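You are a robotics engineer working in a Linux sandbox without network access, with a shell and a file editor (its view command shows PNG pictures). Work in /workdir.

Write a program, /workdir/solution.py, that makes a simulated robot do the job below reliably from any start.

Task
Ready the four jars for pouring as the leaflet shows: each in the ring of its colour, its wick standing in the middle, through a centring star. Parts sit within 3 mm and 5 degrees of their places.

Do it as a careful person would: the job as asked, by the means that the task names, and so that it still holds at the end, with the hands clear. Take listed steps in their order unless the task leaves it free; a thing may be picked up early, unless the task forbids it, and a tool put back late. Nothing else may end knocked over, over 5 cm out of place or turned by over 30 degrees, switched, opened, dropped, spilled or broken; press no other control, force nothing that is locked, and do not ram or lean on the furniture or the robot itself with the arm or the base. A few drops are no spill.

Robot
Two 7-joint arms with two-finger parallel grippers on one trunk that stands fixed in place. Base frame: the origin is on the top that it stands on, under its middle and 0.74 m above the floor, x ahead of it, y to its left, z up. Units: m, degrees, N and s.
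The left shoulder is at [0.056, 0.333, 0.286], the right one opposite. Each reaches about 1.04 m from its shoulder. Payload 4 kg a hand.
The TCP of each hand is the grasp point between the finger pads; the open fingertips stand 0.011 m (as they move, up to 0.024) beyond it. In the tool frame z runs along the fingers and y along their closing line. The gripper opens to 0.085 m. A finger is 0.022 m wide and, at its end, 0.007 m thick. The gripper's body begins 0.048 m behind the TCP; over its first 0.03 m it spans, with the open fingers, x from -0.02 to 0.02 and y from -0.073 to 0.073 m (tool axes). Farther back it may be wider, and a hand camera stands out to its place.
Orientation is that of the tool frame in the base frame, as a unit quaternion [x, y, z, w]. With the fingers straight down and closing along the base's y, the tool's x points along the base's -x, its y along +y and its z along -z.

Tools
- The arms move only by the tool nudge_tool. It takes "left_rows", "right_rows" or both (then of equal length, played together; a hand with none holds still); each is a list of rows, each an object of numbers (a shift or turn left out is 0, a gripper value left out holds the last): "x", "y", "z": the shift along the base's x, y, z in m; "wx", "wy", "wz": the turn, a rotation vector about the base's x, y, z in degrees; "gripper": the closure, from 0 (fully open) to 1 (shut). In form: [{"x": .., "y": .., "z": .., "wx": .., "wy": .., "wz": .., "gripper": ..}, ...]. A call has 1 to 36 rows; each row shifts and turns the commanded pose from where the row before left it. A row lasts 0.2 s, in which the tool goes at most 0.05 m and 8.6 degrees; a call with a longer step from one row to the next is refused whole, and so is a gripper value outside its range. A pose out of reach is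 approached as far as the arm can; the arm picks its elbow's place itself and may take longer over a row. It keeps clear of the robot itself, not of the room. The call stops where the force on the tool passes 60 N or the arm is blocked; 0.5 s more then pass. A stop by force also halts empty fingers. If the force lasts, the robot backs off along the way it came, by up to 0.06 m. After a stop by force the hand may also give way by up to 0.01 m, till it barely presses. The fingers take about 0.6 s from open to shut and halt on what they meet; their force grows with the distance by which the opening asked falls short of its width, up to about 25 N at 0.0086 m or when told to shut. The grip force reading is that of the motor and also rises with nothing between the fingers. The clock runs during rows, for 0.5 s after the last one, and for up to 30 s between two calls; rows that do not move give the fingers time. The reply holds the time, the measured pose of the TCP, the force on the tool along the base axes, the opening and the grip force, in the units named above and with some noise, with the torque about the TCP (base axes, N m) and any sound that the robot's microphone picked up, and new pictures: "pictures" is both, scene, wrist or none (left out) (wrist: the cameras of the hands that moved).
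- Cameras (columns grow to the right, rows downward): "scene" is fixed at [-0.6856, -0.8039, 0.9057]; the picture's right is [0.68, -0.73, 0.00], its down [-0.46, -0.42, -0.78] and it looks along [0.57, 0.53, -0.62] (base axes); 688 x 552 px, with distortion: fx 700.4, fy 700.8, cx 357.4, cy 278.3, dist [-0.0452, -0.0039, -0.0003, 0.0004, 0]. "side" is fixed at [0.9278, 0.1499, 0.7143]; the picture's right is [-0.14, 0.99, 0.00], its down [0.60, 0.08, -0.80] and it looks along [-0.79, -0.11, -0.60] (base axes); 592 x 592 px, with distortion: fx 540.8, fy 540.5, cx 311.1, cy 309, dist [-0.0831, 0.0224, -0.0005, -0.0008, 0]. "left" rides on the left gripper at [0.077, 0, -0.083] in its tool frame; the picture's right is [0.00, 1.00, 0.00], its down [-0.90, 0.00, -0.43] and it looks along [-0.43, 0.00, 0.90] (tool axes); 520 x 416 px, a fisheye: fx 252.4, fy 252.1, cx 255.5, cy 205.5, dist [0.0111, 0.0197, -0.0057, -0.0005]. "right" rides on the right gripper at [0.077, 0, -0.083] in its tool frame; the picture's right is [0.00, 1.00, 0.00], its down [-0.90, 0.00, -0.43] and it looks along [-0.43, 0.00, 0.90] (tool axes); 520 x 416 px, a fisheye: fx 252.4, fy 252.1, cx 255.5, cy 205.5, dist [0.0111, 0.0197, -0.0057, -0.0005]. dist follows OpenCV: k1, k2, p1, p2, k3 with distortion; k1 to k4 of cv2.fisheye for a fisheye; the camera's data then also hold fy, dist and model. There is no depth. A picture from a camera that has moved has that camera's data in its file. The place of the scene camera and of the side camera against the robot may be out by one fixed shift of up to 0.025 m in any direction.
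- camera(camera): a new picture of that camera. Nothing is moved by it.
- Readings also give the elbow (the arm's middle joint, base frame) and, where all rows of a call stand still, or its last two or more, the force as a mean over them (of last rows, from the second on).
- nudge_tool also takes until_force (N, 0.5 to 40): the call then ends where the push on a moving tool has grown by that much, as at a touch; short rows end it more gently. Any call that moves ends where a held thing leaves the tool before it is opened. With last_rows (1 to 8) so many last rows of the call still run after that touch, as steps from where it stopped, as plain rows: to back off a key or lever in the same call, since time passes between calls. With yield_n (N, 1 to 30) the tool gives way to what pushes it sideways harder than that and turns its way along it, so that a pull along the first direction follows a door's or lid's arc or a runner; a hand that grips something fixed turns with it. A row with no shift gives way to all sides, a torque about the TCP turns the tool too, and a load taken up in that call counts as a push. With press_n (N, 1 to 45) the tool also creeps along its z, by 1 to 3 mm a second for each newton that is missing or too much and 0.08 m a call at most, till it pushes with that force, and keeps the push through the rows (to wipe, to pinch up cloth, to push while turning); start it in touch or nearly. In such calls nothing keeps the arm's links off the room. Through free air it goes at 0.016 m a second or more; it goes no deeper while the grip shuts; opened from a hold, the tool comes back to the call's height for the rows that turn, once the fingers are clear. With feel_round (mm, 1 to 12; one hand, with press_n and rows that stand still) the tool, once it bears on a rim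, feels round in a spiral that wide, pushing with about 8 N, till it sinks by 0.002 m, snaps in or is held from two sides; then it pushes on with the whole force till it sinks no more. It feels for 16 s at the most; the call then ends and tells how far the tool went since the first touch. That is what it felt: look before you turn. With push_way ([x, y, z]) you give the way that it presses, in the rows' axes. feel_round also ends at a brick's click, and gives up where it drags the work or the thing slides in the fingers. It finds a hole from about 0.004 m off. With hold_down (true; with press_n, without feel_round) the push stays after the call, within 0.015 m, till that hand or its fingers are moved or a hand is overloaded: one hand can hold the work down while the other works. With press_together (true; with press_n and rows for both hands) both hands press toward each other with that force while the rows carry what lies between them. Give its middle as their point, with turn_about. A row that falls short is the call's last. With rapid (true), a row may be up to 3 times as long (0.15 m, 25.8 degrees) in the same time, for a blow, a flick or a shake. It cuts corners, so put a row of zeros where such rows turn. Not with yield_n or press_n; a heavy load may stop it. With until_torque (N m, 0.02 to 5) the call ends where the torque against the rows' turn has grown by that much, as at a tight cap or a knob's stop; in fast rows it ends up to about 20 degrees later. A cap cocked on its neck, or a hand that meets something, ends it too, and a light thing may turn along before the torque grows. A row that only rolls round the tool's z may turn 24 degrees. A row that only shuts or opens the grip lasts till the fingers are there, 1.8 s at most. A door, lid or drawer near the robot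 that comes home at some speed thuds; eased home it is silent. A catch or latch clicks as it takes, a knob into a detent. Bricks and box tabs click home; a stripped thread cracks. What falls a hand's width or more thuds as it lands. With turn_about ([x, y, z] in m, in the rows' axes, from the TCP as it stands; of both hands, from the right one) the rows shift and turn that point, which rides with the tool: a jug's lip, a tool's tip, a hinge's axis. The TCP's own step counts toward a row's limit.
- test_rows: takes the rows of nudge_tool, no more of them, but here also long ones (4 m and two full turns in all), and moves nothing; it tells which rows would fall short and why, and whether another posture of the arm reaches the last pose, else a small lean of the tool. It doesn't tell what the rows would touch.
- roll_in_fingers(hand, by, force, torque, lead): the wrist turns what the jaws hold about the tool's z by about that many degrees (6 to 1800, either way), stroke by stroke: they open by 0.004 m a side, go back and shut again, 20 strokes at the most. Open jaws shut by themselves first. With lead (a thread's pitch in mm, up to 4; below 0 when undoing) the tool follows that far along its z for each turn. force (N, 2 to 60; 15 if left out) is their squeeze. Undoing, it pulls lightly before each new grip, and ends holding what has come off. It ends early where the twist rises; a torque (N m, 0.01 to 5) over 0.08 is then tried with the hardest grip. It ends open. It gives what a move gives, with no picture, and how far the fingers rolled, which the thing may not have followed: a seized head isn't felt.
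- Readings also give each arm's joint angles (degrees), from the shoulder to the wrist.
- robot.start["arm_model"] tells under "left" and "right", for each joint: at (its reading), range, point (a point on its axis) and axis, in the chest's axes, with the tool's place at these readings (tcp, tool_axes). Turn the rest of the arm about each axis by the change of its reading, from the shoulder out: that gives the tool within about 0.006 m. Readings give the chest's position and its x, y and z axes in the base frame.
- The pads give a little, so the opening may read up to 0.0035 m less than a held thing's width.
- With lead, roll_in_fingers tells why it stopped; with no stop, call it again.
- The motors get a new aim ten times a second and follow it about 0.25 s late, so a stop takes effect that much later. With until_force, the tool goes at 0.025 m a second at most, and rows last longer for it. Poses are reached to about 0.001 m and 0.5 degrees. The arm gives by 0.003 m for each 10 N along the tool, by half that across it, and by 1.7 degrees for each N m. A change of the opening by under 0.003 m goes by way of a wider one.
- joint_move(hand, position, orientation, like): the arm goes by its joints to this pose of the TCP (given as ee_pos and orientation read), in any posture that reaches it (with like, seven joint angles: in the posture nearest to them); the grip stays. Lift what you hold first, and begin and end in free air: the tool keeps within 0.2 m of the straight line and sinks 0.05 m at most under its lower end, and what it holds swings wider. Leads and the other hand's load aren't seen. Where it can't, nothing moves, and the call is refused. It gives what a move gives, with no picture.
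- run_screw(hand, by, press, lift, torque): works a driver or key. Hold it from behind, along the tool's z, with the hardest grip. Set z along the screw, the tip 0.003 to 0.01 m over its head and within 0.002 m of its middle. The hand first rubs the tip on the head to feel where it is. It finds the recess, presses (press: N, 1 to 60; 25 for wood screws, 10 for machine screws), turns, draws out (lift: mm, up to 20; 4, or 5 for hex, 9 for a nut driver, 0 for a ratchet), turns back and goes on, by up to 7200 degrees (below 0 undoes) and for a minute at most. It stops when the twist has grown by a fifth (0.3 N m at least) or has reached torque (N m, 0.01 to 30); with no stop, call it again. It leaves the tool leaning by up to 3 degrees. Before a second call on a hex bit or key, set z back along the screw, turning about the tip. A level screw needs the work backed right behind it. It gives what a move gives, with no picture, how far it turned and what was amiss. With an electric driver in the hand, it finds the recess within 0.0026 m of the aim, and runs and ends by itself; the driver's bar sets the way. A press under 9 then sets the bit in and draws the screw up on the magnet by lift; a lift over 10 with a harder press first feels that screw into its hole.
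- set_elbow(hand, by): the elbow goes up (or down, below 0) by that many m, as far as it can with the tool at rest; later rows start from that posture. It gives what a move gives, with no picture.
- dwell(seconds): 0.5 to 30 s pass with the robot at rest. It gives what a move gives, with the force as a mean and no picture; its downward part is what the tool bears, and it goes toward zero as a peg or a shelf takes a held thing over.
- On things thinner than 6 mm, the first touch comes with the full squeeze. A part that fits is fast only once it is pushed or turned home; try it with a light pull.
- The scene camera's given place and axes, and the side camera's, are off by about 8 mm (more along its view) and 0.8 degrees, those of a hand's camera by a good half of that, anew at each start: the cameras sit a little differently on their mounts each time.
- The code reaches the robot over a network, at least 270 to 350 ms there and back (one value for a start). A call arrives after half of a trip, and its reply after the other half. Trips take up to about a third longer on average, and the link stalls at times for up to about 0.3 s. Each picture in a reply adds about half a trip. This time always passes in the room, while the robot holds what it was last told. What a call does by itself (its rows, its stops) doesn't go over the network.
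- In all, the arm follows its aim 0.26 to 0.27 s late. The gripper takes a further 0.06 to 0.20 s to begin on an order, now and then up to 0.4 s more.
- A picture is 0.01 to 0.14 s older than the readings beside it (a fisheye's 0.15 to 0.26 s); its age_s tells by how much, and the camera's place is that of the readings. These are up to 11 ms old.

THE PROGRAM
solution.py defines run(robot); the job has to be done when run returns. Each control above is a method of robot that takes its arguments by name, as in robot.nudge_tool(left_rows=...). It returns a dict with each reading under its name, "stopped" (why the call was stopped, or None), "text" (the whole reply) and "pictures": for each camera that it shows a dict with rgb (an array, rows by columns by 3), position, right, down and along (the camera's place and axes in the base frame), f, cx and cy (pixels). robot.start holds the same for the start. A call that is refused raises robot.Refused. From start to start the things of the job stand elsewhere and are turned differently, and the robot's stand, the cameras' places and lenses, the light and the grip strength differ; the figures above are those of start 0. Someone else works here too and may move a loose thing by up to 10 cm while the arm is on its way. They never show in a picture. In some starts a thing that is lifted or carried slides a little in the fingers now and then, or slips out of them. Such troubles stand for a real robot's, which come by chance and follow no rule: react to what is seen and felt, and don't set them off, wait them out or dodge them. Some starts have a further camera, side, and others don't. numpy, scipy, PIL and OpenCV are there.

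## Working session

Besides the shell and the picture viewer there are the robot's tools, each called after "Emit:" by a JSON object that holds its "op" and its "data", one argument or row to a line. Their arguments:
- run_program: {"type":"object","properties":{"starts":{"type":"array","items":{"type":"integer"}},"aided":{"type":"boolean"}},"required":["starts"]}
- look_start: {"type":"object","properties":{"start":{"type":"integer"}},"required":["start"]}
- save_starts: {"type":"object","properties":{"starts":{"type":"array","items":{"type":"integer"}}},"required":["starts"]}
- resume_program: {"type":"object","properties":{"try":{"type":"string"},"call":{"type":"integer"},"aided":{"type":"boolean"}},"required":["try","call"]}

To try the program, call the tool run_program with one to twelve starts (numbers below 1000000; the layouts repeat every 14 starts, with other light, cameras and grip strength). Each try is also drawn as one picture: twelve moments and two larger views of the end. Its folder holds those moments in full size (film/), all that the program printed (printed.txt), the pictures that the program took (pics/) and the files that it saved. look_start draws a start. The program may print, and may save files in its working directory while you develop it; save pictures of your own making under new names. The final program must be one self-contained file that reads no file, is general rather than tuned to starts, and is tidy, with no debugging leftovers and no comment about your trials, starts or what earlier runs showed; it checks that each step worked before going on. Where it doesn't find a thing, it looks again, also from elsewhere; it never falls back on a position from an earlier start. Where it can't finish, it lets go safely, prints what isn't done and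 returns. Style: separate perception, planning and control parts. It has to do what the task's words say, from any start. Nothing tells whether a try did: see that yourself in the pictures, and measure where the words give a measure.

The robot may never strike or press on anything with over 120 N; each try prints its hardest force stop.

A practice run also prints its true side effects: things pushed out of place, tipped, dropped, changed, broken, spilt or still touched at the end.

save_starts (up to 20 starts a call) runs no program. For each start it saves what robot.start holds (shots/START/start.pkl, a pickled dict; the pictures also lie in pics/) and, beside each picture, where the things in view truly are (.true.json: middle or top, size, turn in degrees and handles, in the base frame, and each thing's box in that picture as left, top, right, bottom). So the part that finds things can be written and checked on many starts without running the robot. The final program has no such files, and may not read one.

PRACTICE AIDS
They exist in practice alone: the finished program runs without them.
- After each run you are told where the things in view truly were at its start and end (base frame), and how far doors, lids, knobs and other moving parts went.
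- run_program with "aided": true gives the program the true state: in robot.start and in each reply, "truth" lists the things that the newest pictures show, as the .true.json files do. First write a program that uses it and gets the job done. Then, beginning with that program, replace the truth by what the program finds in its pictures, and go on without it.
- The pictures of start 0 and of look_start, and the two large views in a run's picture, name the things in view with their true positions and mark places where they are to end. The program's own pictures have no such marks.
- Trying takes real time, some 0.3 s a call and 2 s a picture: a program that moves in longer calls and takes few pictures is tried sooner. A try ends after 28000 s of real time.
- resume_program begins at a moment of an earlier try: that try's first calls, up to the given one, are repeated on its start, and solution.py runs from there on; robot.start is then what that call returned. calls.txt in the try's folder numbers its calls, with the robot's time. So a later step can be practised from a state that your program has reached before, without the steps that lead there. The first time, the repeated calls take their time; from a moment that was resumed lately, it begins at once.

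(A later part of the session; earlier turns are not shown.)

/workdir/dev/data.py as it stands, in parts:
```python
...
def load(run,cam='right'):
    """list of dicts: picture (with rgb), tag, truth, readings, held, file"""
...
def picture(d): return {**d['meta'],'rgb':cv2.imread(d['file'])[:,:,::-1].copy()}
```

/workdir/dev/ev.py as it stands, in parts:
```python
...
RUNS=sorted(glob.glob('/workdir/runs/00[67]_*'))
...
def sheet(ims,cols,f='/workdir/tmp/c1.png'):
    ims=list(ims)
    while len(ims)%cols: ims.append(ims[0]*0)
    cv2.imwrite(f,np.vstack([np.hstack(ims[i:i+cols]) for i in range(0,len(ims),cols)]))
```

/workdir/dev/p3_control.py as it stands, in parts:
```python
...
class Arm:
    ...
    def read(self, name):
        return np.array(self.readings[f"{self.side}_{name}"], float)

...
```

```bash
cd /workdir && cat dev/p2_planning.py && cat dev/p3_control.py
```

```text
# ======================================================================================
# Planning
# ======================================================================================
# A pose is an array [x, y, z, heading, lean] of the TCP; the closing line always stays level.

WRIST_RANGE = (0.265, 0.705)        # distance from the shoulder
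TWIST_LIMIT = 140.0                 # of the heading, against the direction from the shoulder
CLUTTER_TOP = 0.28                  # away from the work, things as tall as the leaflet may stand
MAST = [((0, 0, 0.0), (0, 0, 0.04), 0.055), ((0, 0, 0.1), (-0.21, 0, 1.1), 0.028),
        ((0.058, 0.018, 0.098), (-0.11, 0.018, 0.108), 0.025), ((0.058, -0.018, 0.098), (-0.11, -0.018, 0.108), 0.025)]
ROUTE_GAP = 0.018
HEADINGS = np.arange(-180.0, 180.0, 10.0)
LEANS = np.arange(-32.0, 49.0, 4.0)
PICK_OPENING = {"jar": 0.080, "wick": 0.026, "star": 0.038}
RELEASE_OPENING = {"jar": 0.066, "wick": 0.018, "star": 0.032}


def pose_of(position, heading, lean):
    heading, lean = np.broadcast_arrays(heading, lean)
    position = np.broadcast_to(position, heading.shape + (3,))
    return np.concatenate([position, heading[..., None], lean[..., None]], -1)


def axes_of(pose):
    return tool_axes(pose[..., 3], pose[..., 4])


def raised(pose, by):
    return pose + np.array([0, 0, by, 0, 0])


def hand_balls(opening):
    """Balls [x, y, z, radius] that cover the hand and its cameras, in the tool frame."""
    half, tip = opening / 2, fingertip(opening)
    knuckle, joint = np.array([0, 0.05 + half / 4, -0.063, 0.019]), np.array([0, half + 0.022, tip - 0.045, 0.013])
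    finger = [[x, half + r, tip - back, r + 0.001] for x in (-0.007, 0.007)
              for back, r in ((0.005, 0.004), (0.016, 0.007), (0.032, 0.007))]
    finger = np.array(finger + [knuckle, joint, (knuckle + joint) / 2, [0.055, 0.025, -0.165, 0.03]])
    body = [[0, 0, -0.085, 0.04], [0, 0, -0.125, 0.046], [0.085, 0, -0.097, 0.025], [-0.055, 0, -0.1, 0.025]]
    body += [[0, 0, z, 0.054] for z in (-0.175, -0.22, -0.265, -0.31)]
    return np.vstack([finger, finger * [1, -1, 1, 1], body])


def part_balls(part):
    """Balls that cover a part, in the frame that the part is given in."""
    if part.kind == "jar":
        local = [[*(toward(a) * 0.017 + UP * z), 0.013] for a in range(0, 360, 60) for z in (0.009, 0.031, 0.053)]
    elif part.kind == "wick":
        local = [[0, 0, 0.003, TAB_RADIUS]] + [[0, 0, z, 0.005] for z in np.linspace(0.02, 0.091, 7)]
    else:
        local = [[0, 0, 0.016, 0.012]] + [[*(toward(a) * 0.027 + UP * 0.006), 0.009] for a in SPOKES]
    local = np.array(local)
    return np.column_stack([part.pos + local[:, :3] @ part.axes.T, local[:, 3]])


class Planner:
    """Chooses poses and routes for one arm among the things as they now stand."""

    def __init__(self, shoulder, other_arm, work_areas, jig, parts):
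        self.shoulder = shoulder
        self.work_areas = work_areas
        self.rods = [(np.array(a, float), np.array(b, float), r) for a, b, r in MAST]
        self.rods += [(a, b, 0.065) for a, b in zip(other_arm, other_arm[1:])]
        foot = shoulder * [1, 1, 0]
        socket = foot - [0.035, 0, 0]
        self.small_rods = [(foot, shoulder + UP * 0.02, 0.062), (socket, socket + UP * 0.06, 0.05)]
        self.posts = [(ring_centre(jig, colour), RING_OUTER, RING_TOP) for colour in COLOURS] if jig else []
        for part in parts:
            if part.tilt < 15 and part.kind != "wick":
                self.posts.append((part.pos, STAR_RADIUS if part.kind == "star" else JAR_RADIUS,
                                   part.pos[2] + HEIGHT[part.kind]))
            else:
                radius = {"jar": JAR_RADIUS, "wick": 0.004, "star": STAR_RADIUS}[part.kind]
                self.small_rods.append((part.pos, part.at(HEIGHT[part.kind]), radius))

    def wrist(self, poses):
        return poses[..., :3] - axes_of(poses)[..., 2] * HAND_LENGTH

    def twist(self, poses):
        return wrap(poses[..., 3] - bearing(self.wrist(poses) - self.shoulder))

    def highest_elbow(self, poses):
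        span = self.wrist(poses) - self.shoulder
        length = np.linalg.norm(span, axis=-1, keepdims=True)
        way = span / length
        along = np.minimum((UPPER_ARM ** 2 - FOREARM ** 2 + length ** 2) / (2 * length), UPPER_ARM)
        return self.shoulder + way * along + unit(UP - way * way[..., 2:]) * np.sqrt(UPPER_ARM ** 2 - along ** 2)

    def spare_reach(self, poses):
        length = np.linalg.norm(self.wrist(poses) - self.shoulder, axis=-1)
        return np.minimum(length - WRIST_RANGE[0], WRIST_RANGE[1] - length)

    def _room(self, points):
        """Distance to the mast, the other arm and whatever may stand round the work."""
        flat = points * [1, 1, 0]
        outside = np.min([segment_distance(flat, a * [1, 1, 0], b * [1, 1, 0]) - r for a, b, r in self.work_areas]
                         + [np.ones(points.shape[:-1])], axis=0)
        clutter = np.maximum(points[..., 2] - CLUTTER_TOP, 0.5 * points[..., 2] - 0.87 * outside)
        return np.min([clutter] + [segment_distance(points, a, b) - r for a, b, r in self.rods], axis=0)

    def distance(self, points):
        """Distance from points to the nearest obstacle other than the bench."""
        gaps = [self._room(points)] + [segment_distance(points, a, b) - r for a, b, r in self.small_rods]
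        for centre, radius, top in self.posts:
            beside, above = level_distance(points, centre) - radius, points[..., 2] - top
            gaps.append(np.where((beside > 0) & (above > 0), np.hypot(beside, above), np.maximum(beside, above)))
        return np.min(gaps, axis=0)

    def clearance(self, poses, balls):
        """The smallest gap that the arm, the hand and its load leave at each pose."""
        centres = poses[..., None, :3] + balls[:, :3] @ np.swapaxes(axes_of(poses), -1, -2)
        hand = (self.distance(centres) - balls[:, 3]).min(-1)
        bench = (centres[..., 2] - balls[:, 3] - BOARD_TOP)[..., balls[:, 2] < -0.04].min(-1)
        elbow, wrist = self.highest_elbow(poses), self.wrist(poses)
        links = [self.shoulder + (elbow - self.shoulder) * s for s in (0.4, 0.6, 0.8, 1.0)]
        links += [elbow + (wrist - elbow) * s for s in (0.25, 0.5, 0.75)]
        return np.min([hand, bench, self._room(np.stack(links, -2)).min(-1) - 0.052], axis=0)

    def cost(self, poses, opening, rises=(0.0,)):
        """How awkward each pose is, with those straight above it; infinite where it cannot be taken."""
        stack = np.stack([raised(poses, rise) for rise in rises])
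        gap, spare = self.clearance(stack, hand_balls(opening)).min(0), self.spare_reach(stack).min(0)
        twist = np.abs(self.twist(poses))
        cost = (np.abs(poses[..., 4]) / 25 + (twist / 130) ** 2 + 4 * np.clip(1 - gap / 0.03, 0, 1) ** 2
                + np.clip(1 - spare / 0.035, 0, 1) ** 2)
        return np.where((gap > 0.002) & (spare > 0) & (twist < TWIST_LIMIT), cost, np.inf)

    def viewpoints(self, target, distance, avoid=()):
        """Poses that show the target to the hand camera, best first, turned away from the headings in `avoid`."""
        heading, lean = (grid.ravel() for grid in np.meshgrid(HEADINGS, LEANS[::2]))
        sight = CAMERA_IN_TOOL + distance * unit(np.array([-0.16, 0, 1]))
        poses = pose_of(target - tool_axes(heading, lean) @ sight, heading, lean)
        cost = self.cost(poses, FULL_OPENING)
        for other in avoid:
            cost += 4 * np.clip(1 - np.abs(wrap(heading - other)) / 90, 0, 1)
        return [poses[i] for i in np.argsort(cost)[:24:3] if np.isfinite(cost[i])]

    def transfers(self, part, goal):
        """Pairs of poses that take an upright part and set it at its goal, best first."""
        heading, lean = np.meshgrid(HEADINGS, LEANS)
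        places = grip_pose(goal, heading, lean)
        place_cost = self.cost(places, RELEASE_OPENING[part.kind], (0, 0.05, 0.1))
        if part.kind == "star":
            picks = grip_pose(part, heading + part.yaw - goal.yaw, lean)
            fitting = np.where(wrap(HEADINGS[:, None] - HEADINGS, 120) == 0, 0, np.inf)
        else:
            picks, fitting = grip_pose(part, heading, lean), 0
        pick_cost = self.cost(picks, PICK_OPENING[part.kind], (0, 0.05, 0.1))
        swing = np.abs(self.twist(picks)[:, :, None] - self.twist(places)[:, None, :])
        cost = pick_cost[:, :, None] + place_cost[:, None, :] + swing / 200 + fitting
        pairs = []
        while len(pairs) < 8 and np.isfinite(cost.min()):
            t, i, j = np.unravel_index(np.argmin(cost), cost.shape)
            pairs.append((picks[t, i], places[t, j]))
            cost[t, max(i - 2, 0):i + 3, max(j - 1, 0):j + 2] = np.inf
        return pairs

    def _polar(self, pose, twist):
        span = self.wrist(pose) - self.shoulder
        return np.array([bearing(span), np.hypot(span[0], span[1]), pose[2], twist, pose[4]])

    def _from_polar(self, states):
        heading, lean = states[..., 0] + states[..., 3], states[..., 4]
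        wrist = self.shoulder + toward(states[..., 0]) * states[..., 1:2]
        position = wrist + tool_axes(heading, lean)[..., 2] * HAND_LENGTH
        position[..., 2] = states[..., 2]
        return pose_of(position, heading, lean)

    def routes(self, start, twist, goal, balls):
        """Yields clear ways (arrays of poses) round the shoulder, the shortest first, from a lazily checked roadmap."""
        first = self._polar(start, twist + wrap(self.twist(start) - twist))
        last = self._polar(goal, self.twist(goal))
        last[0] = first[0] + wrap(last[0] - first[0])
        ends = np.array([start, goal])
        end_gaps = self.clearance(ends, balls) - 0.003
        least_spare = min(-0.005, self.spare_reach(ends).min() - 0.002)

        def clear(poses):
            away = np.linalg.norm(poses[:, None, :3] - ends[:, :3], axis=-1)
            needed = np.minimum(ROUTE_GAP, (end_gaps + 0.2 * np.maximum(away - 0.05, 0)).min(1))
            return (self.spare_reach(poses) >= least_spare) & (self.clearance(poses, balls) >= needed)

        low, high = np.minimum(first, last), np.maximum(first, last)
        stops = [end + [0, 0, rise, 0, 0] for end in (first, last) for rise in np.arange(0.02, 0.25, 0.02)]
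        box = low - [5, low[1] / 2, 0, 70, 10], high + [5, 0.06, 0.16, 70, 15]
        stops = np.vstack([stops, np.random.default_rng(0).uniform(*box, (1200, 5))])
        stops = stops[clear(self._from_polar(stops)) & (np.abs(stops[:, 3]) <= max(TWIST_LIMIT, abs(first[3])))]
        stops = np.vstack([first, last, stops[:250]])
        step = np.array([np.degrees(0.015 / high[1]), 0.015, 0.012, 8, 3])
        lengths = np.linalg.norm((stops[:, None] - stops) / step, axis=-1) + 0.5
        legs = {}
        for _ in range(1500):
            total, before = dijkstra(lengths, indices=0, return_predecessors=True)
            if not np.isfinite(total[1]):
                return
            hops = [(before[1], 1)]
            while hops[0][0]:
                hops.insert(0, (before[hops[0][0]], hops[0][0]))
            for a, b in set(hops) - set(legs):
                legs[a, b] = self._from_polar(np.linspace(stops[a], stops[b], int(lengths[a, b]) + 2)[1:])
                if not clear(legs[a, b]).all():
                    lengths[a, b] = lengths[b, a] = np.inf
            if all(np.isfinite(lengths[hop]) for hop in hops):
                yield np.vstack([legs[hop] for hop in hops])
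                lengths[max(hops, key=lambda hop: lengths[hop])] = np.inf


def grip_pose(part, heading, lean):
    """Where the TCP goes to hold an upright part: a jar by its wall, a wick by its top, a star by its hub."""
    along = tool_axes(heading, lean)[..., 2]
    tip = fingertip(GRIP_WIDTH[part.kind])
    if part.kind == "jar":
        position = part.at(JAR_HEIGHT - 0.016) - along * 0.004
    elif part.kind == "wick":
        position = part.at(WICK_HEIGHT - 0.014) - along * (tip - 0.014)
    else:
        corner = FINGER_HALF * np.hypot(along[..., 0], along[..., 1])
        position = part.at(SPOKE_TOP + 0.002) + UP * corner[..., None] - along * tip
    return pose_of(position, heading, lean)


# ======================================================================================
# Control
# ======================================================================================

ROW_KEYS = ("x", "y", "z", "wx", "wy", "wz")
ROWS_PER_CALL = 36
STILL = {"x": 0.0}


class Arm:
    """One arm with its gripper and its camera."""

    def __init__(self, robot, side, readings):
        self.robot, self.side, self.readings = robot, side, readings
        model = robot.start["arm_model"][side]
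        self.shoulder = np.add(robot.start["chest position"], [*model["point"][0][:2], model["point"][1][2]])
        self.roll_sign = np.sign(np.dot(model["axis"][6], np.subtract(model["point"][6], model["tcp"])))
        self.mount = np.zeros(6)

    def read(self, name):
        return np.array(self.readings[f"{self.side}_{name}"], float)

    @property
    def position(self):
        return self.read("ee_pos")

    @property
    def axes(self):
        return Rotation.from_quat(self.read("orientation")).as_matrix()

    @property
    def pose(self):
        heading = bearing(np.cross(UP, self.axes[:, 1]))
        along = self.axes[:, 2]
        return pose_of(self.position, heading, np.degrees(np.arctan2(along @ toward(heading), -along[2])))

    @property
    def twist(self):
        return self.roll_sign * self.read("joint angles")[6]

    @property
    def opening(self):
        return float(self.read("grip_width"))

    def skeleton(self):
        wrist = self.position - self.axes[:, 2] * HAND_LENGTH
        camera = self.position + self.axes @ CAMERA_IN_TOOL
        return [self.shoulder * [1, 1, 0], self.shoulder, self.read("elbow"), wrist, self.position, camera]

    def _call(self, tool, **arguments):
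        try:
            reply = getattr(self.robot, tool)(**arguments)
        except self.robot.Refused as refusal:
            raise Setback(f"{tool} was refused: {refusal}") from refusal
        self.readings.update(reply)
        return reply

    def rows(self, way, stride=0.045):
        """Rows that follow the poses from where the tool is, evenly and within a row's limits."""
        way = np.vstack([self.pose, way])
        way[:, 3] = np.unwrap(way[:, 3], period=360)
        steps = np.diff(way, axis=0)
        effort = np.maximum(np.linalg.norm(steps[:, :3], axis=1) / stride, np.linalg.norm(steps[:, 3:], axis=1) / 7.8)
        done = np.concatenate([[0], np.cumsum(effort + 1e-9)])
        marks = np.linspace(0, done[-1], int(np.ceil(done[-1])) + 1)[1:]
        roll = turn_between(self.axes, axes_of(way[0]))
        roll *= min(1 / len(marks), 0.7 / (np.linalg.norm(roll) + 1e-9))
        rows, last = [], way[0]
        for mark in marks:
            pose = np.array([np.interp(mark, done, column) for column in way.T])
            rotation = turn_between(axes_of(last), axes_of(pose)) + yawed(pose[3] - way[0, 3]) @ roll
            rows.append(dict(zip(ROW_KEYS, map(float, [*(pose - last)[:3], *rotation]))))
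            last = pose
        return rows

    def play(self, rows, **options):
        """Plays the rows; returns why they were stopped, or None."""
        for first in range(0, len(rows), ROWS_PER_CALL):
            reply = self._call("nudge_tool", **{f"{self.side}_rows": rows[first:first + ROWS_PER_CALL]}, **options)
            if reply["stopped"]:
                return reply["stopped"]
        return None

    def can_follow(self, way):
        rows = self.rows(way)
        merged = []
        for group in np.array_split(np.array([[row[key] for key in ROW_KEYS] for row in rows]),
                                    min(len(rows), ROWS_PER_CALL)):
            rotation = np.eye(3)
            for step in group:
                rotation = turn(step[3:]) @ rotation
            merged.append(dict(zip(ROW_KEYS, map(float, [*group[:, :3].sum(0), *turn_between(np.eye(3), rotation)]))))
        return "fall short" not in self._call("test_rows", **{f"{self.side}_rows": merged})["text"]

    def follow(self, way, opening=None, stride=0.045):
        rows = self.rows(way, stride)
        if opening is not None:
            rows[0]["gripper"] = 1 - opening / FULL_OPENING
        stopped = self.play(rows)
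        if stopped:
            raise Setback(stopped)

    def rise(self, by, stride=0.025):
        self.follow(raised(self.pose, by), stride=stride)

    def feel(self, pose, force, stride):
        """Goes straight toward a pose; tells whether it touched something on the way."""
        return self.play(self.rows(pose, stride), until_force=force) is not None

    def settle(self, point, target, tolerance=0.0006):
        """Brings a point of the tool frame over a target, closer than one move does."""
        for _ in range(4):
            error = target - self.position - self.axes @ point
            if np.hypot(error[0], error[1]) < tolerance:
                return
            error *= min(1, 0.04 / np.linalg.norm(error))
            self.play([{"x": float(error[0]), "y": float(error[1])}])

    def set_opening(self, opening):
        self.play([{"gripper": 1 - opening / FULL_OPENING}, STILL])

    def lift_elbow(self, by):
        self._call("set_elbow", hand=self.side, by=float(by))

    def look(self):
        picture = self._call("camera", camera=self.side)["pictures"][self.side]
        return View(picture, self.mount, (self.position, self.axes, self.opening))
```

```bash
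cd /workdir && cat dev/aided_job.py && cat dev/log.py && cat dev/data.py && cat dev/ev.py && cat tmp/t1.py && nproc && free -g
```

```text
class View:
    def __init__(s,*a): pass
KIND={'class jar':'jar','tabbed wick':'wick','centring star':'star','pouring jig':'jig'}
def true_parts():
    out=[]
    for t in _R.truth:
        k=KIND.get(t['name'])
        if not k: continue
        p=np.array([*t['centre'][:2],t['foot_top_z'][0]])
        if k=='star': p-=toward(t['yaw']+90.)*.0066
        out.append(Part(k,p,yawed(t['yaw'])@turn([t['tilt'],0,0])))
    return out
class Job:
    def __init__(s,robot):
        rd=dict(robot.start); s.arm=Arm(robot,'right',rd); s.other=Arm(robot,'left',rd); s.held=None
        P=true_parts(); s.jig=[p for p in P if p.kind=='jig'][0]
        s.boards=[np.mean([p.pos for p in P if p.kind in ks],0) for ks in (('wick','star'),('jar',))]
    def planner(s,skip=None):
        ends=[ring_centre(s.jig,c) for c in ('red','blue')]
        parts=[p for p in true_parts() if p.kind!='jig']
        areas=[(*ends,.14)]+[(b,b,.21) for b in s.boards]+[(b,s.jig.pos,.12) for b in s.boards]+[(p.pos,p.pos,.1) for p in parts]
        if s.held: skip=s.held.carried_by(s.arm.position,s.arm.axes)
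        if skip: parts=[p for p in parts if p.kind!=skip.kind or np.linalg.norm(p.pos-skip.pos)>.03]
        return Planner(s.arm.shoulder,s.other.skeleton(),areas,s.jig,parts)
    def travel(s,goal,opening=None):
        pl=s.planner(); a=s.arm
        balls=hand_balls(max(a.opening,opening or 0))
        if s.held: balls=np.vstack([balls,part_balls(s.held)])
        for n,way in enumerate(pl.routes(a.pose,a.twist,goal,balls)):
            if a.can_follow(way): break
            if n>5: raise Setback('cannot follow')
        else: raise Setback('no route')
        a.follow(way,opening)
        sag=pl.highest_elbow(a.pose)[2]-a.read('elbow')[2]
        if sag>.04:
            try: a.lift_elbow(sag)
            except Setback as e: print(e)
    def look(s,tag):
        _TAG['tag']=tag; _TAG['held']=s.held and (s.held.kind,s.held.pos,s.held.axes); s.arm.look(); _TAG.clear()
    def survey(s,target,ds):
        used=[]
        for d in ds:
            p=s.planner().viewpoints(target,d,used)[0]; used.append(p[3]); s.travel(p,FULL_OPENING); s.look('survey')
    def near(s,kind,pos): return min([p for p in true_parts() if p.kind==kind],key=lambda p:np.linalg.norm(p.pos-pos))
    def slip(s,tag):
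        a=s.arm; e=s.held.carried_by(a.position,a.axes); t=s.near(e.kind,e.pos)
        print('   ',tag,_R.clock,'true-expected',((t.pos-e.pos)*1000).round(1),'tilt',round(t.tilt),'w',a.opening)
        if a.opening<GRIP_WIDTH[e.kind]*.3: raise Setback('lost')
    def move(s,kind,colour,part):
        a=s.arm; c=ring_centre(s.jig,colour)
        goal=Part(kind,c+UP*{'jar':0,'wick':JAR_FLOOR,'star':JAR_HEIGHT-LUG_HEIGHT}[kind],s.jig.axes)
        up={'jar':.06,'wick':.05,'star':.04}[kind]
        for _ in range(3):
            pick,place=s.planner(part).transfers(part,goal)[0]
            print(kind,colour,_R.clock,pick.round(3),place.round(3))
            s.travel(raised(pick,up),PICK_OPENING[kind]); s.look('hover '+kind)
            now=s.near(kind,part.pos); moved=np.linalg.norm(now.pos-part.pos); part=now
            if moved<.004: break
            print('    MOVED',moved)
        a.follow(raised(pick,.008),stride=.02); a.settle(np.zeros(3),pick[:3],.001); a.feel(pick,5,.004); a.set_opening(0)
        s.held=part.seen_from(a.position,a.axes); s.held.pos[1]=0
        a.rise(.025); s.look('held '+kind); s.slip('lifted')
        entry={'jar':.012,'wick':.057,'star':.038}[kind]
        s.travel(raised(place,entry+.025)); s.look('over '+kind); s.slip('over')
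        place[:3]=goal.pos-axes_of(place)@s.held.pos
        z={'jar':.017,'wick':.01,'star':.042}[kind]
        a.follow(raised(place,z),stride=.02); a.settle(s.held.pos,goal.pos); s.look('entry '+kind)
        t=a.feel(raised(a.pose,-z-.006),3,.0025)
        print('    touch',t,((a.position+a.axes@s.held.pos-goal.pos)*1000).round(1),a.read('contact_force'))
        s.look('seated '+kind)
        a.set_opening(RELEASE_OPENING[kind]); s.held=None; a.rise(up); s.look('done '+kind)
        t=s.near(kind,goal.pos); print('    result',((t.pos-goal.pos)*1000).round(1),round(t.tilt),round(wrap(t.yaw-goal.yaw,120)))
def run(robot):
    j=Job(robot); o=j.other
    o.follow(pose_of(np.array([.5,.52,.35]),180.,0.))
    j.survey(j.boards[0],(.34,.28,.28)); j.survey(j.jig.pos,(.28,.28)); j.survey(j.boards[1],(.34,.3))
    jars=dict(zip(COLOURS,[p for p in true_parts() if p.kind=='jar']))
    for kind in ('jar','wick','star'):
        for colour in (COLOURS[::-1] if kind=='jar' else COLOURS):
            for attempt in range(2):
                j.jig=j.near('jig',j.jig.pos)
                free=[p for p in true_parts() if p.kind==kind and p.pos[2]<.012 and p.tilt<10]
                if not free: break
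                part=min(free,key=lambda p:np.linalg.norm(p.pos-(jars[colour].pos if kind=='jar' else j.arm.shoulder)))
                try: j.move(kind,colour,part); break
                except (Setback,IndexError) as e:
                    print('    SETBACK',_R.clock,repr(e),j.arm.position); j.held=None
                    robot.dwell(seconds=1); robot.camera(camera='scene'); j.look('lost'); print([t for t in _R.truth if KIND.get(t['name'])==kind])
                    try: j.survey(j.arm.position*[1,1,0],(.3,.3))
                    except (Setback,IndexError) as e: print(repr(e))
        j.survey(j.jig.pos+UP*.05,(.25,))
        robot.camera(camera='scene')


# ---- practice only: logging wrapper
import pickle as _pickle, time as _time
class _Logged:
    def __init__(s, robot):
        s.r, s.start, s.Refused, s.log, s.clock = robot, robot.start, robot.Refused, [], 0
        s.truth = robot.start.get('truth'); s.f = open('calls_full.txt', 'w')
    def __getattr__(s, name):
        def call(**kw):
            try:
                r = getattr(s.r, name)(**kw)
            except s.Refused as e:
                print('REFUSED', name, e, file=s.f); raise
            s.clock = r.get('clock', s.clock); s.truth = r.get('truth', s.truth)
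            lean = {k: v for k, v in r.items() if k != 'pictures'}
            lean['pictures'] = {c: {k: v for k, v in p.items() if k != 'rgb'} for c, p in r['pictures'].items()}
            s.log.append((name, kw, lean, dict(_TAG)))
            h = 'left' if 'left_rows' in kw else 'right'
            extra = {k: v for k, v in r.items() if k not in s.start and 'joints allow' not in k and 'mean' not in k and not k.startswith('stopped') and k not in ('taken', 'truth')}
            print(len(s.log), name, s.clock, len(kw.get(h + '_rows', [])), {k: v for k, v in kw.items() if 'rows' not in k}, *[r.get(h + '_' + k, '') for k in ('ee_pos', 'grip_width', 'contact_force', 'joint angles', 'elbow')], (r['stopped'] or '')[:120], extra or '', _TAG.get('tag', ''), file=s.f, flush=True)
            return r
        return call
_TAG = {}
np.set_printoptions(suppress=True, linewidth=200)
_run = run
def run(robot):
    global _R
    _R = _Logged(robot); t = _time.time(); c = _time.process_time()
    import contextlib
    try:
        with open('out.txt', 'w', buffering=1) as f, contextlib.redirect_stdout(f):
            _run(_R)
    finally:
        _pickle.dump(_R.log, open('log.pkl', 'wb'))
        print('real', round(_time.time() - t), 'cpu', round(_time.process_time() - c))
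import pickle,glob,os,cv2,numpy as np,json
def load(run,cam='right'):
    """list of dicts: picture (with rgb), tag, truth, readings, held, file"""
    log=pickle.load(open(f'{run}/log.pkl','rb'))
    files=sorted([f for f in glob.glob(f'{run}/pics/*_{cam}.png') if not os.path.basename(f).startswith('000_')],key=lambda f:int(os.path.basename(f).split('_')[0]))
    out=[];rd={}
    for n,(name,kw,r,tag) in enumerate(log):
        rd={**rd,**r}
        if cam in r['pictures']:
            f=files[len(out)]
            out.append(dict(meta=r['pictures'][cam],file=f,tag=tag.get('tag',''),held=tag.get('held'),truth=r.get('truth'),rd=rd,n=n+1,tags=tag))
    return out
def picture(d): return {**d['meta'],'rgb':cv2.imread(d['file'])[:,:,::-1].copy()}
import sys,glob,pickle,time,os; sys.path.insert(0,'/workdir/dev')
from data import *
exec(open('/workdir/dev/p0_head.py').read()+open('/workdir/dev/p1_perception.py').read())
np.set_printoptions(suppress=True,linewidth=200,precision=2)
KIND={'class jar':'jar','tabbed wick':'wick','centring star':'star','pouring jig':'jig'}
def tparts(truth):
    out=[]
    for t in truth:
        k=KIND.get(t['name'])
        if not k: continue
        p=np.array([*t['centre'][:2],t['foot_top_z'][0]])
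        if k=='star': p-=toward(t['yaw']+90.)*.0066
        q=Part(k,p,yawed(t['yaw'])); q.ttilt=t['tilt']; out.append(q)
    return out
def view(d,mount=np.zeros(6)):
    r=d['rd']; return View(picture(d),mount,(np.array(r['right_ee_pos']),Rotation.from_quat(r['right_orientation']).as_matrix(),r['right_grip_width']))
RUNS=sorted(glob.glob('/workdir/runs/00[67]_*'))
MOUNT=pickle.load(open('/workdir/tmp/mounts.pkl','rb')) if os.path.exists('/workdir/tmp/mounts.pkl') else {}
def draw(v,parts,centre=None,half=60,s=4,col=(0,255,0)):
    im=cv2.resize(v.rgb[:,:,::-1],None,fx=s,fy=s,interpolation=cv2.INTER_CUBIC)
    for p in parts:
        px=traced(v,OUTLINES[p.kind],p.pos[None],p.axes[None])[0][0]
        for u in px: cv2.circle(im,tuple(((u+.5)*s-.5).round().astype(int).tolist()),1,col,-1)
    if centre is None: return im
    u,w=((v.project(centre[None])[0])*s).astype(int); H=half*s
    im=cv2.copyMakeBorder(im,H,H,H,H,0); u=np.clip(u,0,im.shape[1]-2*H); w=np.clip(w,0,im.shape[0]-2*H)
    return im[w:w+2*H,u:u+2*H]
def sheet(ims,cols,f='/workdir/tmp/c1.png'):
    ims=list(ims)
    while len(ims)%cols: ims.append(ims[0]*0)
    cv2.imwrite(f,np.vstack([np.hstack(ims[i:i+cols]) for i in range(0,len(ims),cols)]))
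exec(open('/workdir/dev/ev.py').read())
M={}
for run in RUNS:
    D=load(run); obs=[]; t=time.time()
    for d in D:
        if d['tag'] not in('survey','hover star','hover wick','hover jar'): continue
        v=view(d)
        for p in tparts(d['truth']):
            if p.kind in('star','jar') and p.pos[2]<.01 and p.ttilt==0 and v.sees(p.pos+OUTLINES[p.kind][:,:3]@p.axes.T).all() and np.linalg.norm(p.pos-v.eye)<.36:
                q=fit([v],p,freedoms(.004,spin=2*(p.kind=='star')))
                if q.score>.45: obs.append((v,p.at(HEIGHT[p.kind]-.007*(p.kind=='star')),v.project(q.at(HEIGHT[p.kind]-.007*(p.kind=='star'))),q.score))
        v._fields={}
    def res(m):
        o=[]
        for v,P,uv,_ in obs: v.remount(m*[.001,.001,.001,1,1,1]); o+=list(v.project(P)-uv)
        return o
    r=least_squares(res,np.full(6,.5),loss='soft_l1',f_scale=.5,diff_step=.02,x_scale=1); M[run]=r.x*[.001,.001,.001,1,1,1]
    print(run[-7:],len(obs),r.x,np.median(abs(r.fun)).round(2),np.mean([o[3] for o in obs]).round(2),round(time.time()-t,1))
pickle.dump(M,open('/workdir/tmp/mounts.pkl','wb'))
2
               total        used        free      shared  buff/cache   available
Mem:               3           0           3           0           0           3
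Swap:              0           0           0
```

```bash
cd /workdir && ls runs && cat tmp/mon.py && cat > tmp/s1.py <<'E'
exec(open('/workdir/dev/ev.py').read())
run=RUNS[int(sys.argv[1])]
D=load(run)
print(run,[ (i,d['tag']) for i,d in enumerate(D)][:30])
ims=[picture(d)['rgb'][:,:,::-1] for d in D if d['tag']=='survey'][:9]
sheet(ims,3)
E
python tmp/s1.py 3
```

```text
002_start5
003_start5
004_start5
005_start3
006_start0
006_start7
007_start15
007_start16
007_start17
007_start18
007_start19
007_start22
007_start23
007_start24
007_start25
007_start26
007_start27
007_start6
import cv2,sys,numpy as np
# usage: mon.py out scale cols [x0,y0,x1,y1] files...
out,s,cols=sys.argv[1],float(sys.argv[2]),int(sys.argv[3]); fs=sys.argv[4:]; box=None
if ',' in fs[0]: box=list(map(int,fs[0].split(','))); fs=fs[1:]
ims=[]
for f in fs:
    im=cv2.imread(f)
    if box: im=im[box[1]:box[3],box[0]:box[2]]
    im=cv2.resize(im,None,fx=s,fy=s,interpolation=cv2.INTER_CUBIC if s>1 else cv2.INTER_AREA)
    cv2.putText(im,'/'.join(f.split('/')[-3::2])[-28:],(3,12),0,0.4,(0,255,255),1); ims.append(im)
H=max(i.shape[0] for i in ims);W=max(i.shape[1] for i in ims)
ims=[cv2.copyMakeBorder(i,0,H-i.shape[0],0,W-i.shape[1],0) for i in ims]
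while len(ims)%cols: ims.append(ims[0]*0)
cv2.imwrite(out,np.vstack([np.hstack(ims[i:i+cols]) for i in range(0,len(ims),cols)]))
/workdir/runs/007_start16 [(0, 'survey'), (1, 'survey'), (2, 'survey'), (3, 'survey'), (4, 'survey'), (5, 'survey'), (6, 'survey'), (7, 'hover jar'), (8, 'held jar'), (9, 'over jar'), (10, 'entry jar'), (11, 'seated jar'), (12, 'done jar'), (13, 'hover jar'), (14, 'held jar'), (15, 'over jar'), (16, 'entry jar'), (17, 'seated jar'), (18, 'done jar'), (19, 'hover jar'), (20, 'held jar'), (21, 'over jar'), (22, 'entry jar'), (23, 'seated jar'), (24, 'done jar'), (25, 'hover jar'), (26, 'held jar'), (27, 'over jar'), (28, 'entry jar'), (29, 'seated jar')]
```

View /workdir/tmp/c1.png

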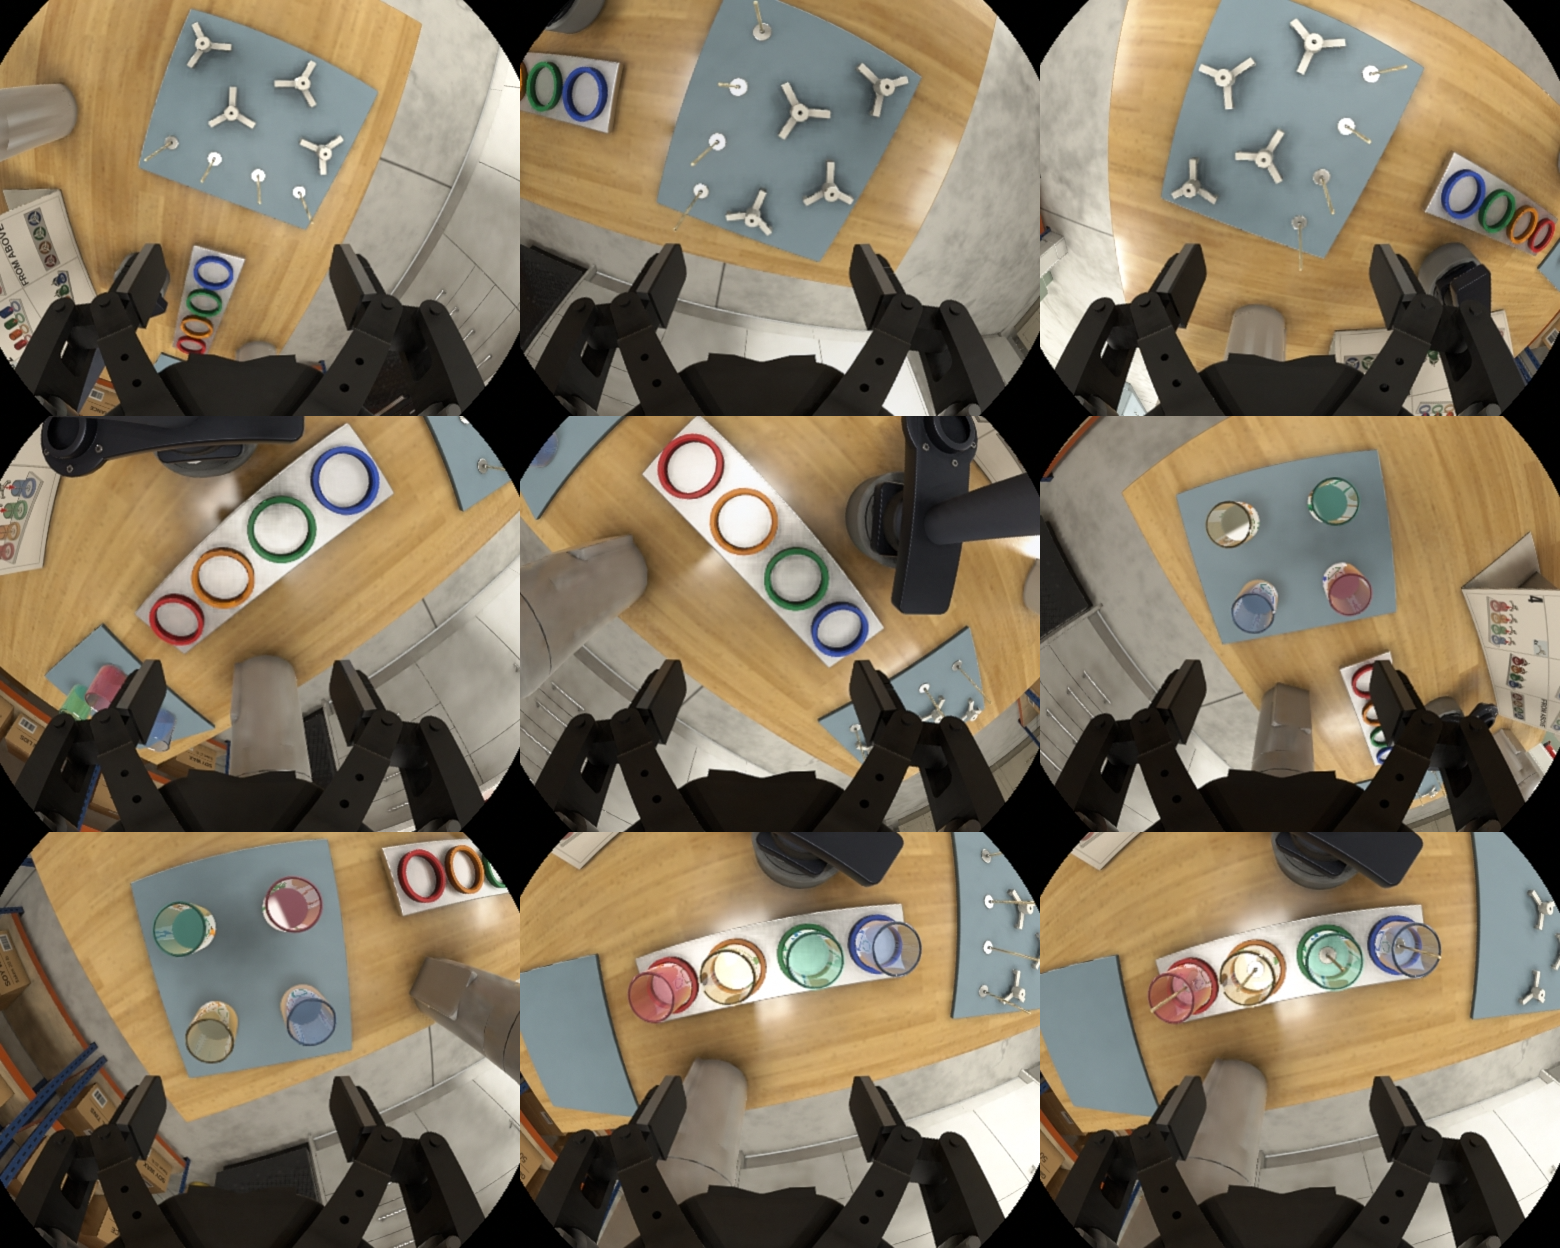

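```bash
cd /workdir && cat > tmp/s2.py <<'E'
exec(open('/workdir/dev/ev.py').read())
run=RUNS[int(sys.argv[1])]
D=load(run)
ims=[]
for k in ('jar','wick','star'):
  for t in ('hover','held','over','done'):
    d=[d for d in D if d['tag']==t+' '+k][1]
    ims.append(picture(d)['rgb'][40:380,70:440,::-1])
sheet(ims,4)
E
python tmp/s2.py 3
```

```text
(no output)
```

View /workdir/tmp/c1.png

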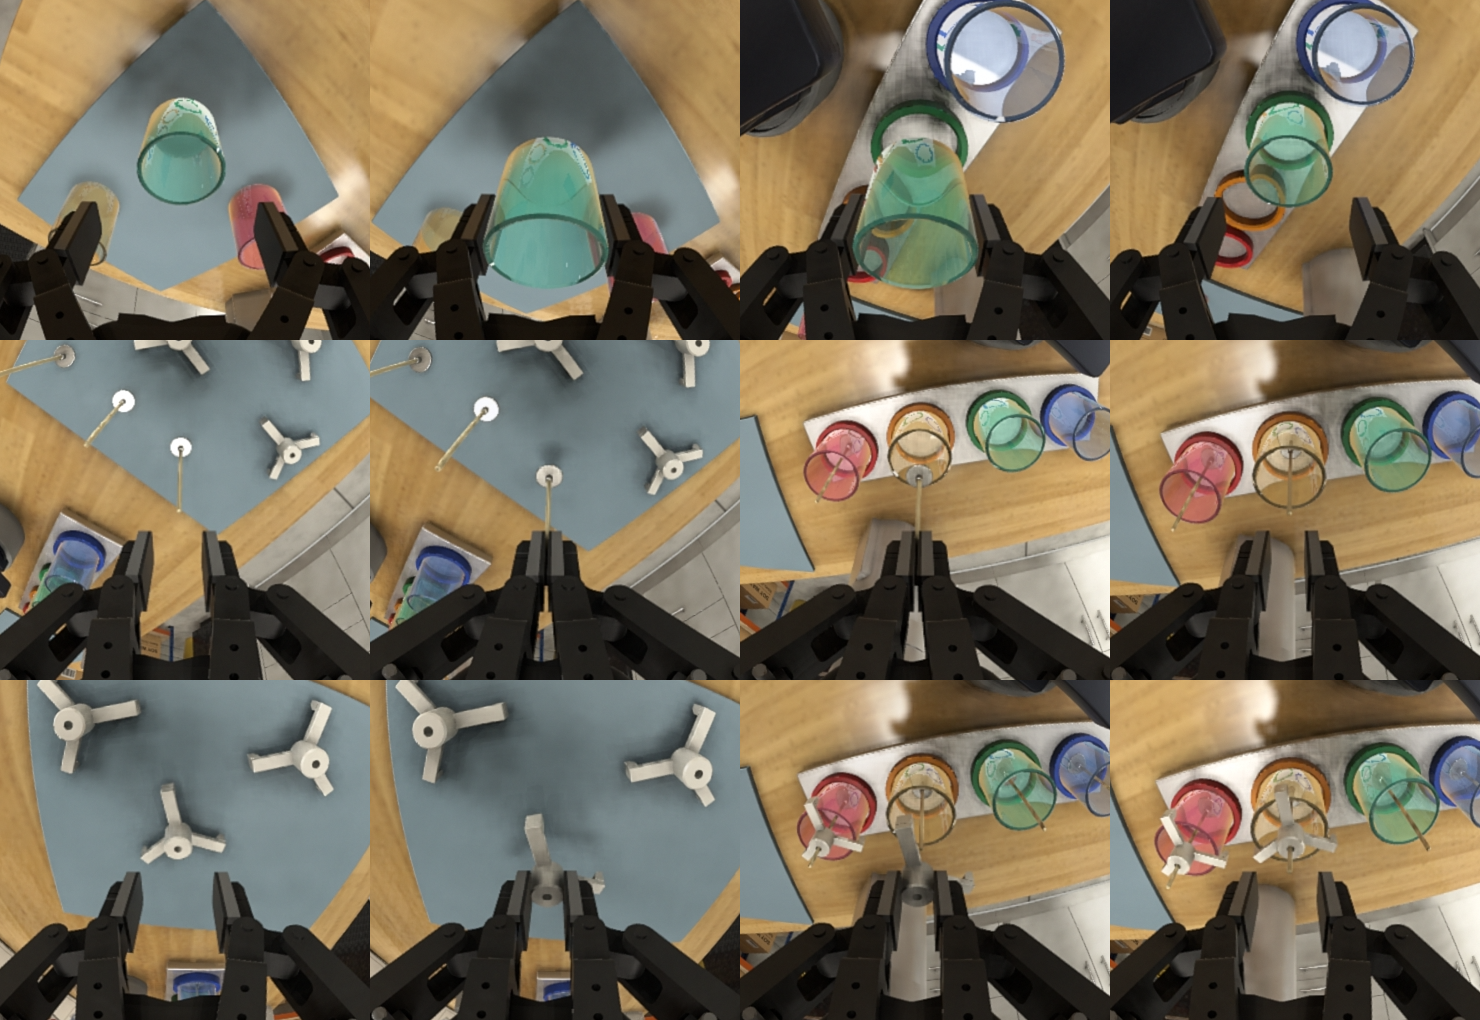

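```bash
cd /workdir && ls shots/0 shots/0/pics && python tmp/mon.py tmp/c1.png 0.55 4 $(for i in 0 1 2 3 4 5 6 7 8 9 10 11; do echo shots/$i/pics/*scene.png; done); python - <<'E'
import pickle
for i in range(14):
    s=pickle.load(open(f'/workdir/shots/{i}/start.pkl','rb')); print(i,list(s['pictures']),s['right_ee_pos'],s['left_ee_pos'],[round(x,2) for x in s['pictures']['scene']['position']],s['pictures']['scene']['rgb'].shape, round(s['pictures']['scene']['f']),s['pictures']['right']['rgb'].shape,s['pictures']['right']['f'])
E
```

```text
shots/0:
pics
start.pkl

shots/0/pics:
000_left.json
000_left.png
000_left.true.json
000_right.json
000_right.png
000_right.true.json
000_scene.json
000_scene.png
000_scene.true.json
000_side.json
000_side.png
000_side.true.json
0 ['scene', 'right', 'left', 'side'] [0.3741, -0.0386, 0.3025] [0.4567, 0.3586, 0.2592] [np.float64(-0.69), np.float64(-0.8), np.float64(0.91)] (552, 688, 3) 700 (416, 520, 3) 252.4
1 ['scene', 'right', 'left', 'side'] [0.4425, -0.1253, 0.2783] [0.3868, 0.2489, 0.2978] [np.float64(0.16), np.float64(-1.58), np.float64(1.03)] (552, 688, 3) 721 (416, 520, 3) 252.4
2 ['scene', 'right', 'left', 'side'] [0.4529, -0.0792, 0.3218] [0.3646, 0.2807, 0.3371] [np.float64(-0.52), np.float64(0.18), np.float64(0.87)] (552, 688, 3) 529 (416, 520, 3) 252.4
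3 ['scene', 'right', 'left', 'side'] [0.5077, -0.2938, 0.2952] [0.4953, 0.2238, 0.2501] [np.float64(-0.21), np.float64(-0.76), np.float64(0.83)] (552, 688, 3) 486 (416, 520, 3) 252.4
4 ['scene', 'right', 'left', 'side'] [0.438, -0.14, 0.2466] [0.4202, 0.1867, 0.3249] [np.float64(0.39), np.float64(0.59), np.float64(0.62)] (552, 688, 3) 630 (416, 520, 3) 252.4
5 ['scene', 'right', 'left', 'side'] [0.3759, -0.0072, 0.3497] [0.4206, 0.5107, 0.3225] [np.float64(1.27), np.float64(-0.1), np.float64(0.78)] (552, 688, 3) 577 (416, 520, 3) 252.4
6 ['scene', 'right', 'left', 'side'] [0.4414, -0.129, 0.3194] [0.4464, 0.3102, 0.2505] [np.float64(-0.17), np.float64(-0.59), np.float64(0.94)] (552, 688, 3) 453 (416, 520, 3) 252.4
7 ['scene', 'right', 'left', 'side'] [0.3727, 0.0514, 0.3066] [0.4269, 0.6197, 0.2814] [np.float64(1.16), np.float64(-0.05), np.float64(0.91)] (552, 688, 3) 573 (416, 520, 3) 252.4
8 ['scene', 'right', 'left', 'side'] [0.3759, 0.0107, 0.3447] [0.508, 0.5188, 0.302] [np.float64(1.07), np.float64(-0.2), np.float64(0.92)] (552, 688, 3) 508 (416, 520, 3) 252.4
9 ['scene', 'right', 'left', 'side'] [0.3728, 0.0525, 0.3357] [0.4446, 0.607, 0.2602] [np.float64(1.38), np.float64(0.2), np.float64(0.69)] (552, 688, 3) 521 (416, 520, 3) 252.4
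10 ['scene', 'right', 'left', 'side'] [0.3753, 0.0239, 0.2532] [0.4274, 0.4589, 0.255] [np.float64(1.17), np.float64(-0.03), np.float64(0.89)] (552, 688, 3) 580 (416, 520, 3) 252.4
11 ['scene', 'right', 'left', 'side'] [0.3739, -0.0427, 0.2819] [0.4679, 0.2767, 0.3443] [np.float64(0.09), np.float64(-0.92), np.float64(0.73)] (552, 688, 3) 581 (416, 520, 3) 252.4
12 ['scene', 'right', 'left', 'side'] [0.3761, 0.0098, 0.2987] [0.4489, 0.5277, 0.3253] [np.float64(1.11), np.float64(-0.06), np.float64(0.95)] (552, 688, 3) 522 (416, 520, 3) 252.4
13 ['scene', 'right', 'left', 'side'] [0.445, -0.1164, 0.2456] [0.497, 0.3824, 0.3064] [np.float64(-0.44), np.float64(0.07), np.float64(0.96)] (552, 688, 3) 610 (416, 520, 3) 252.4
```

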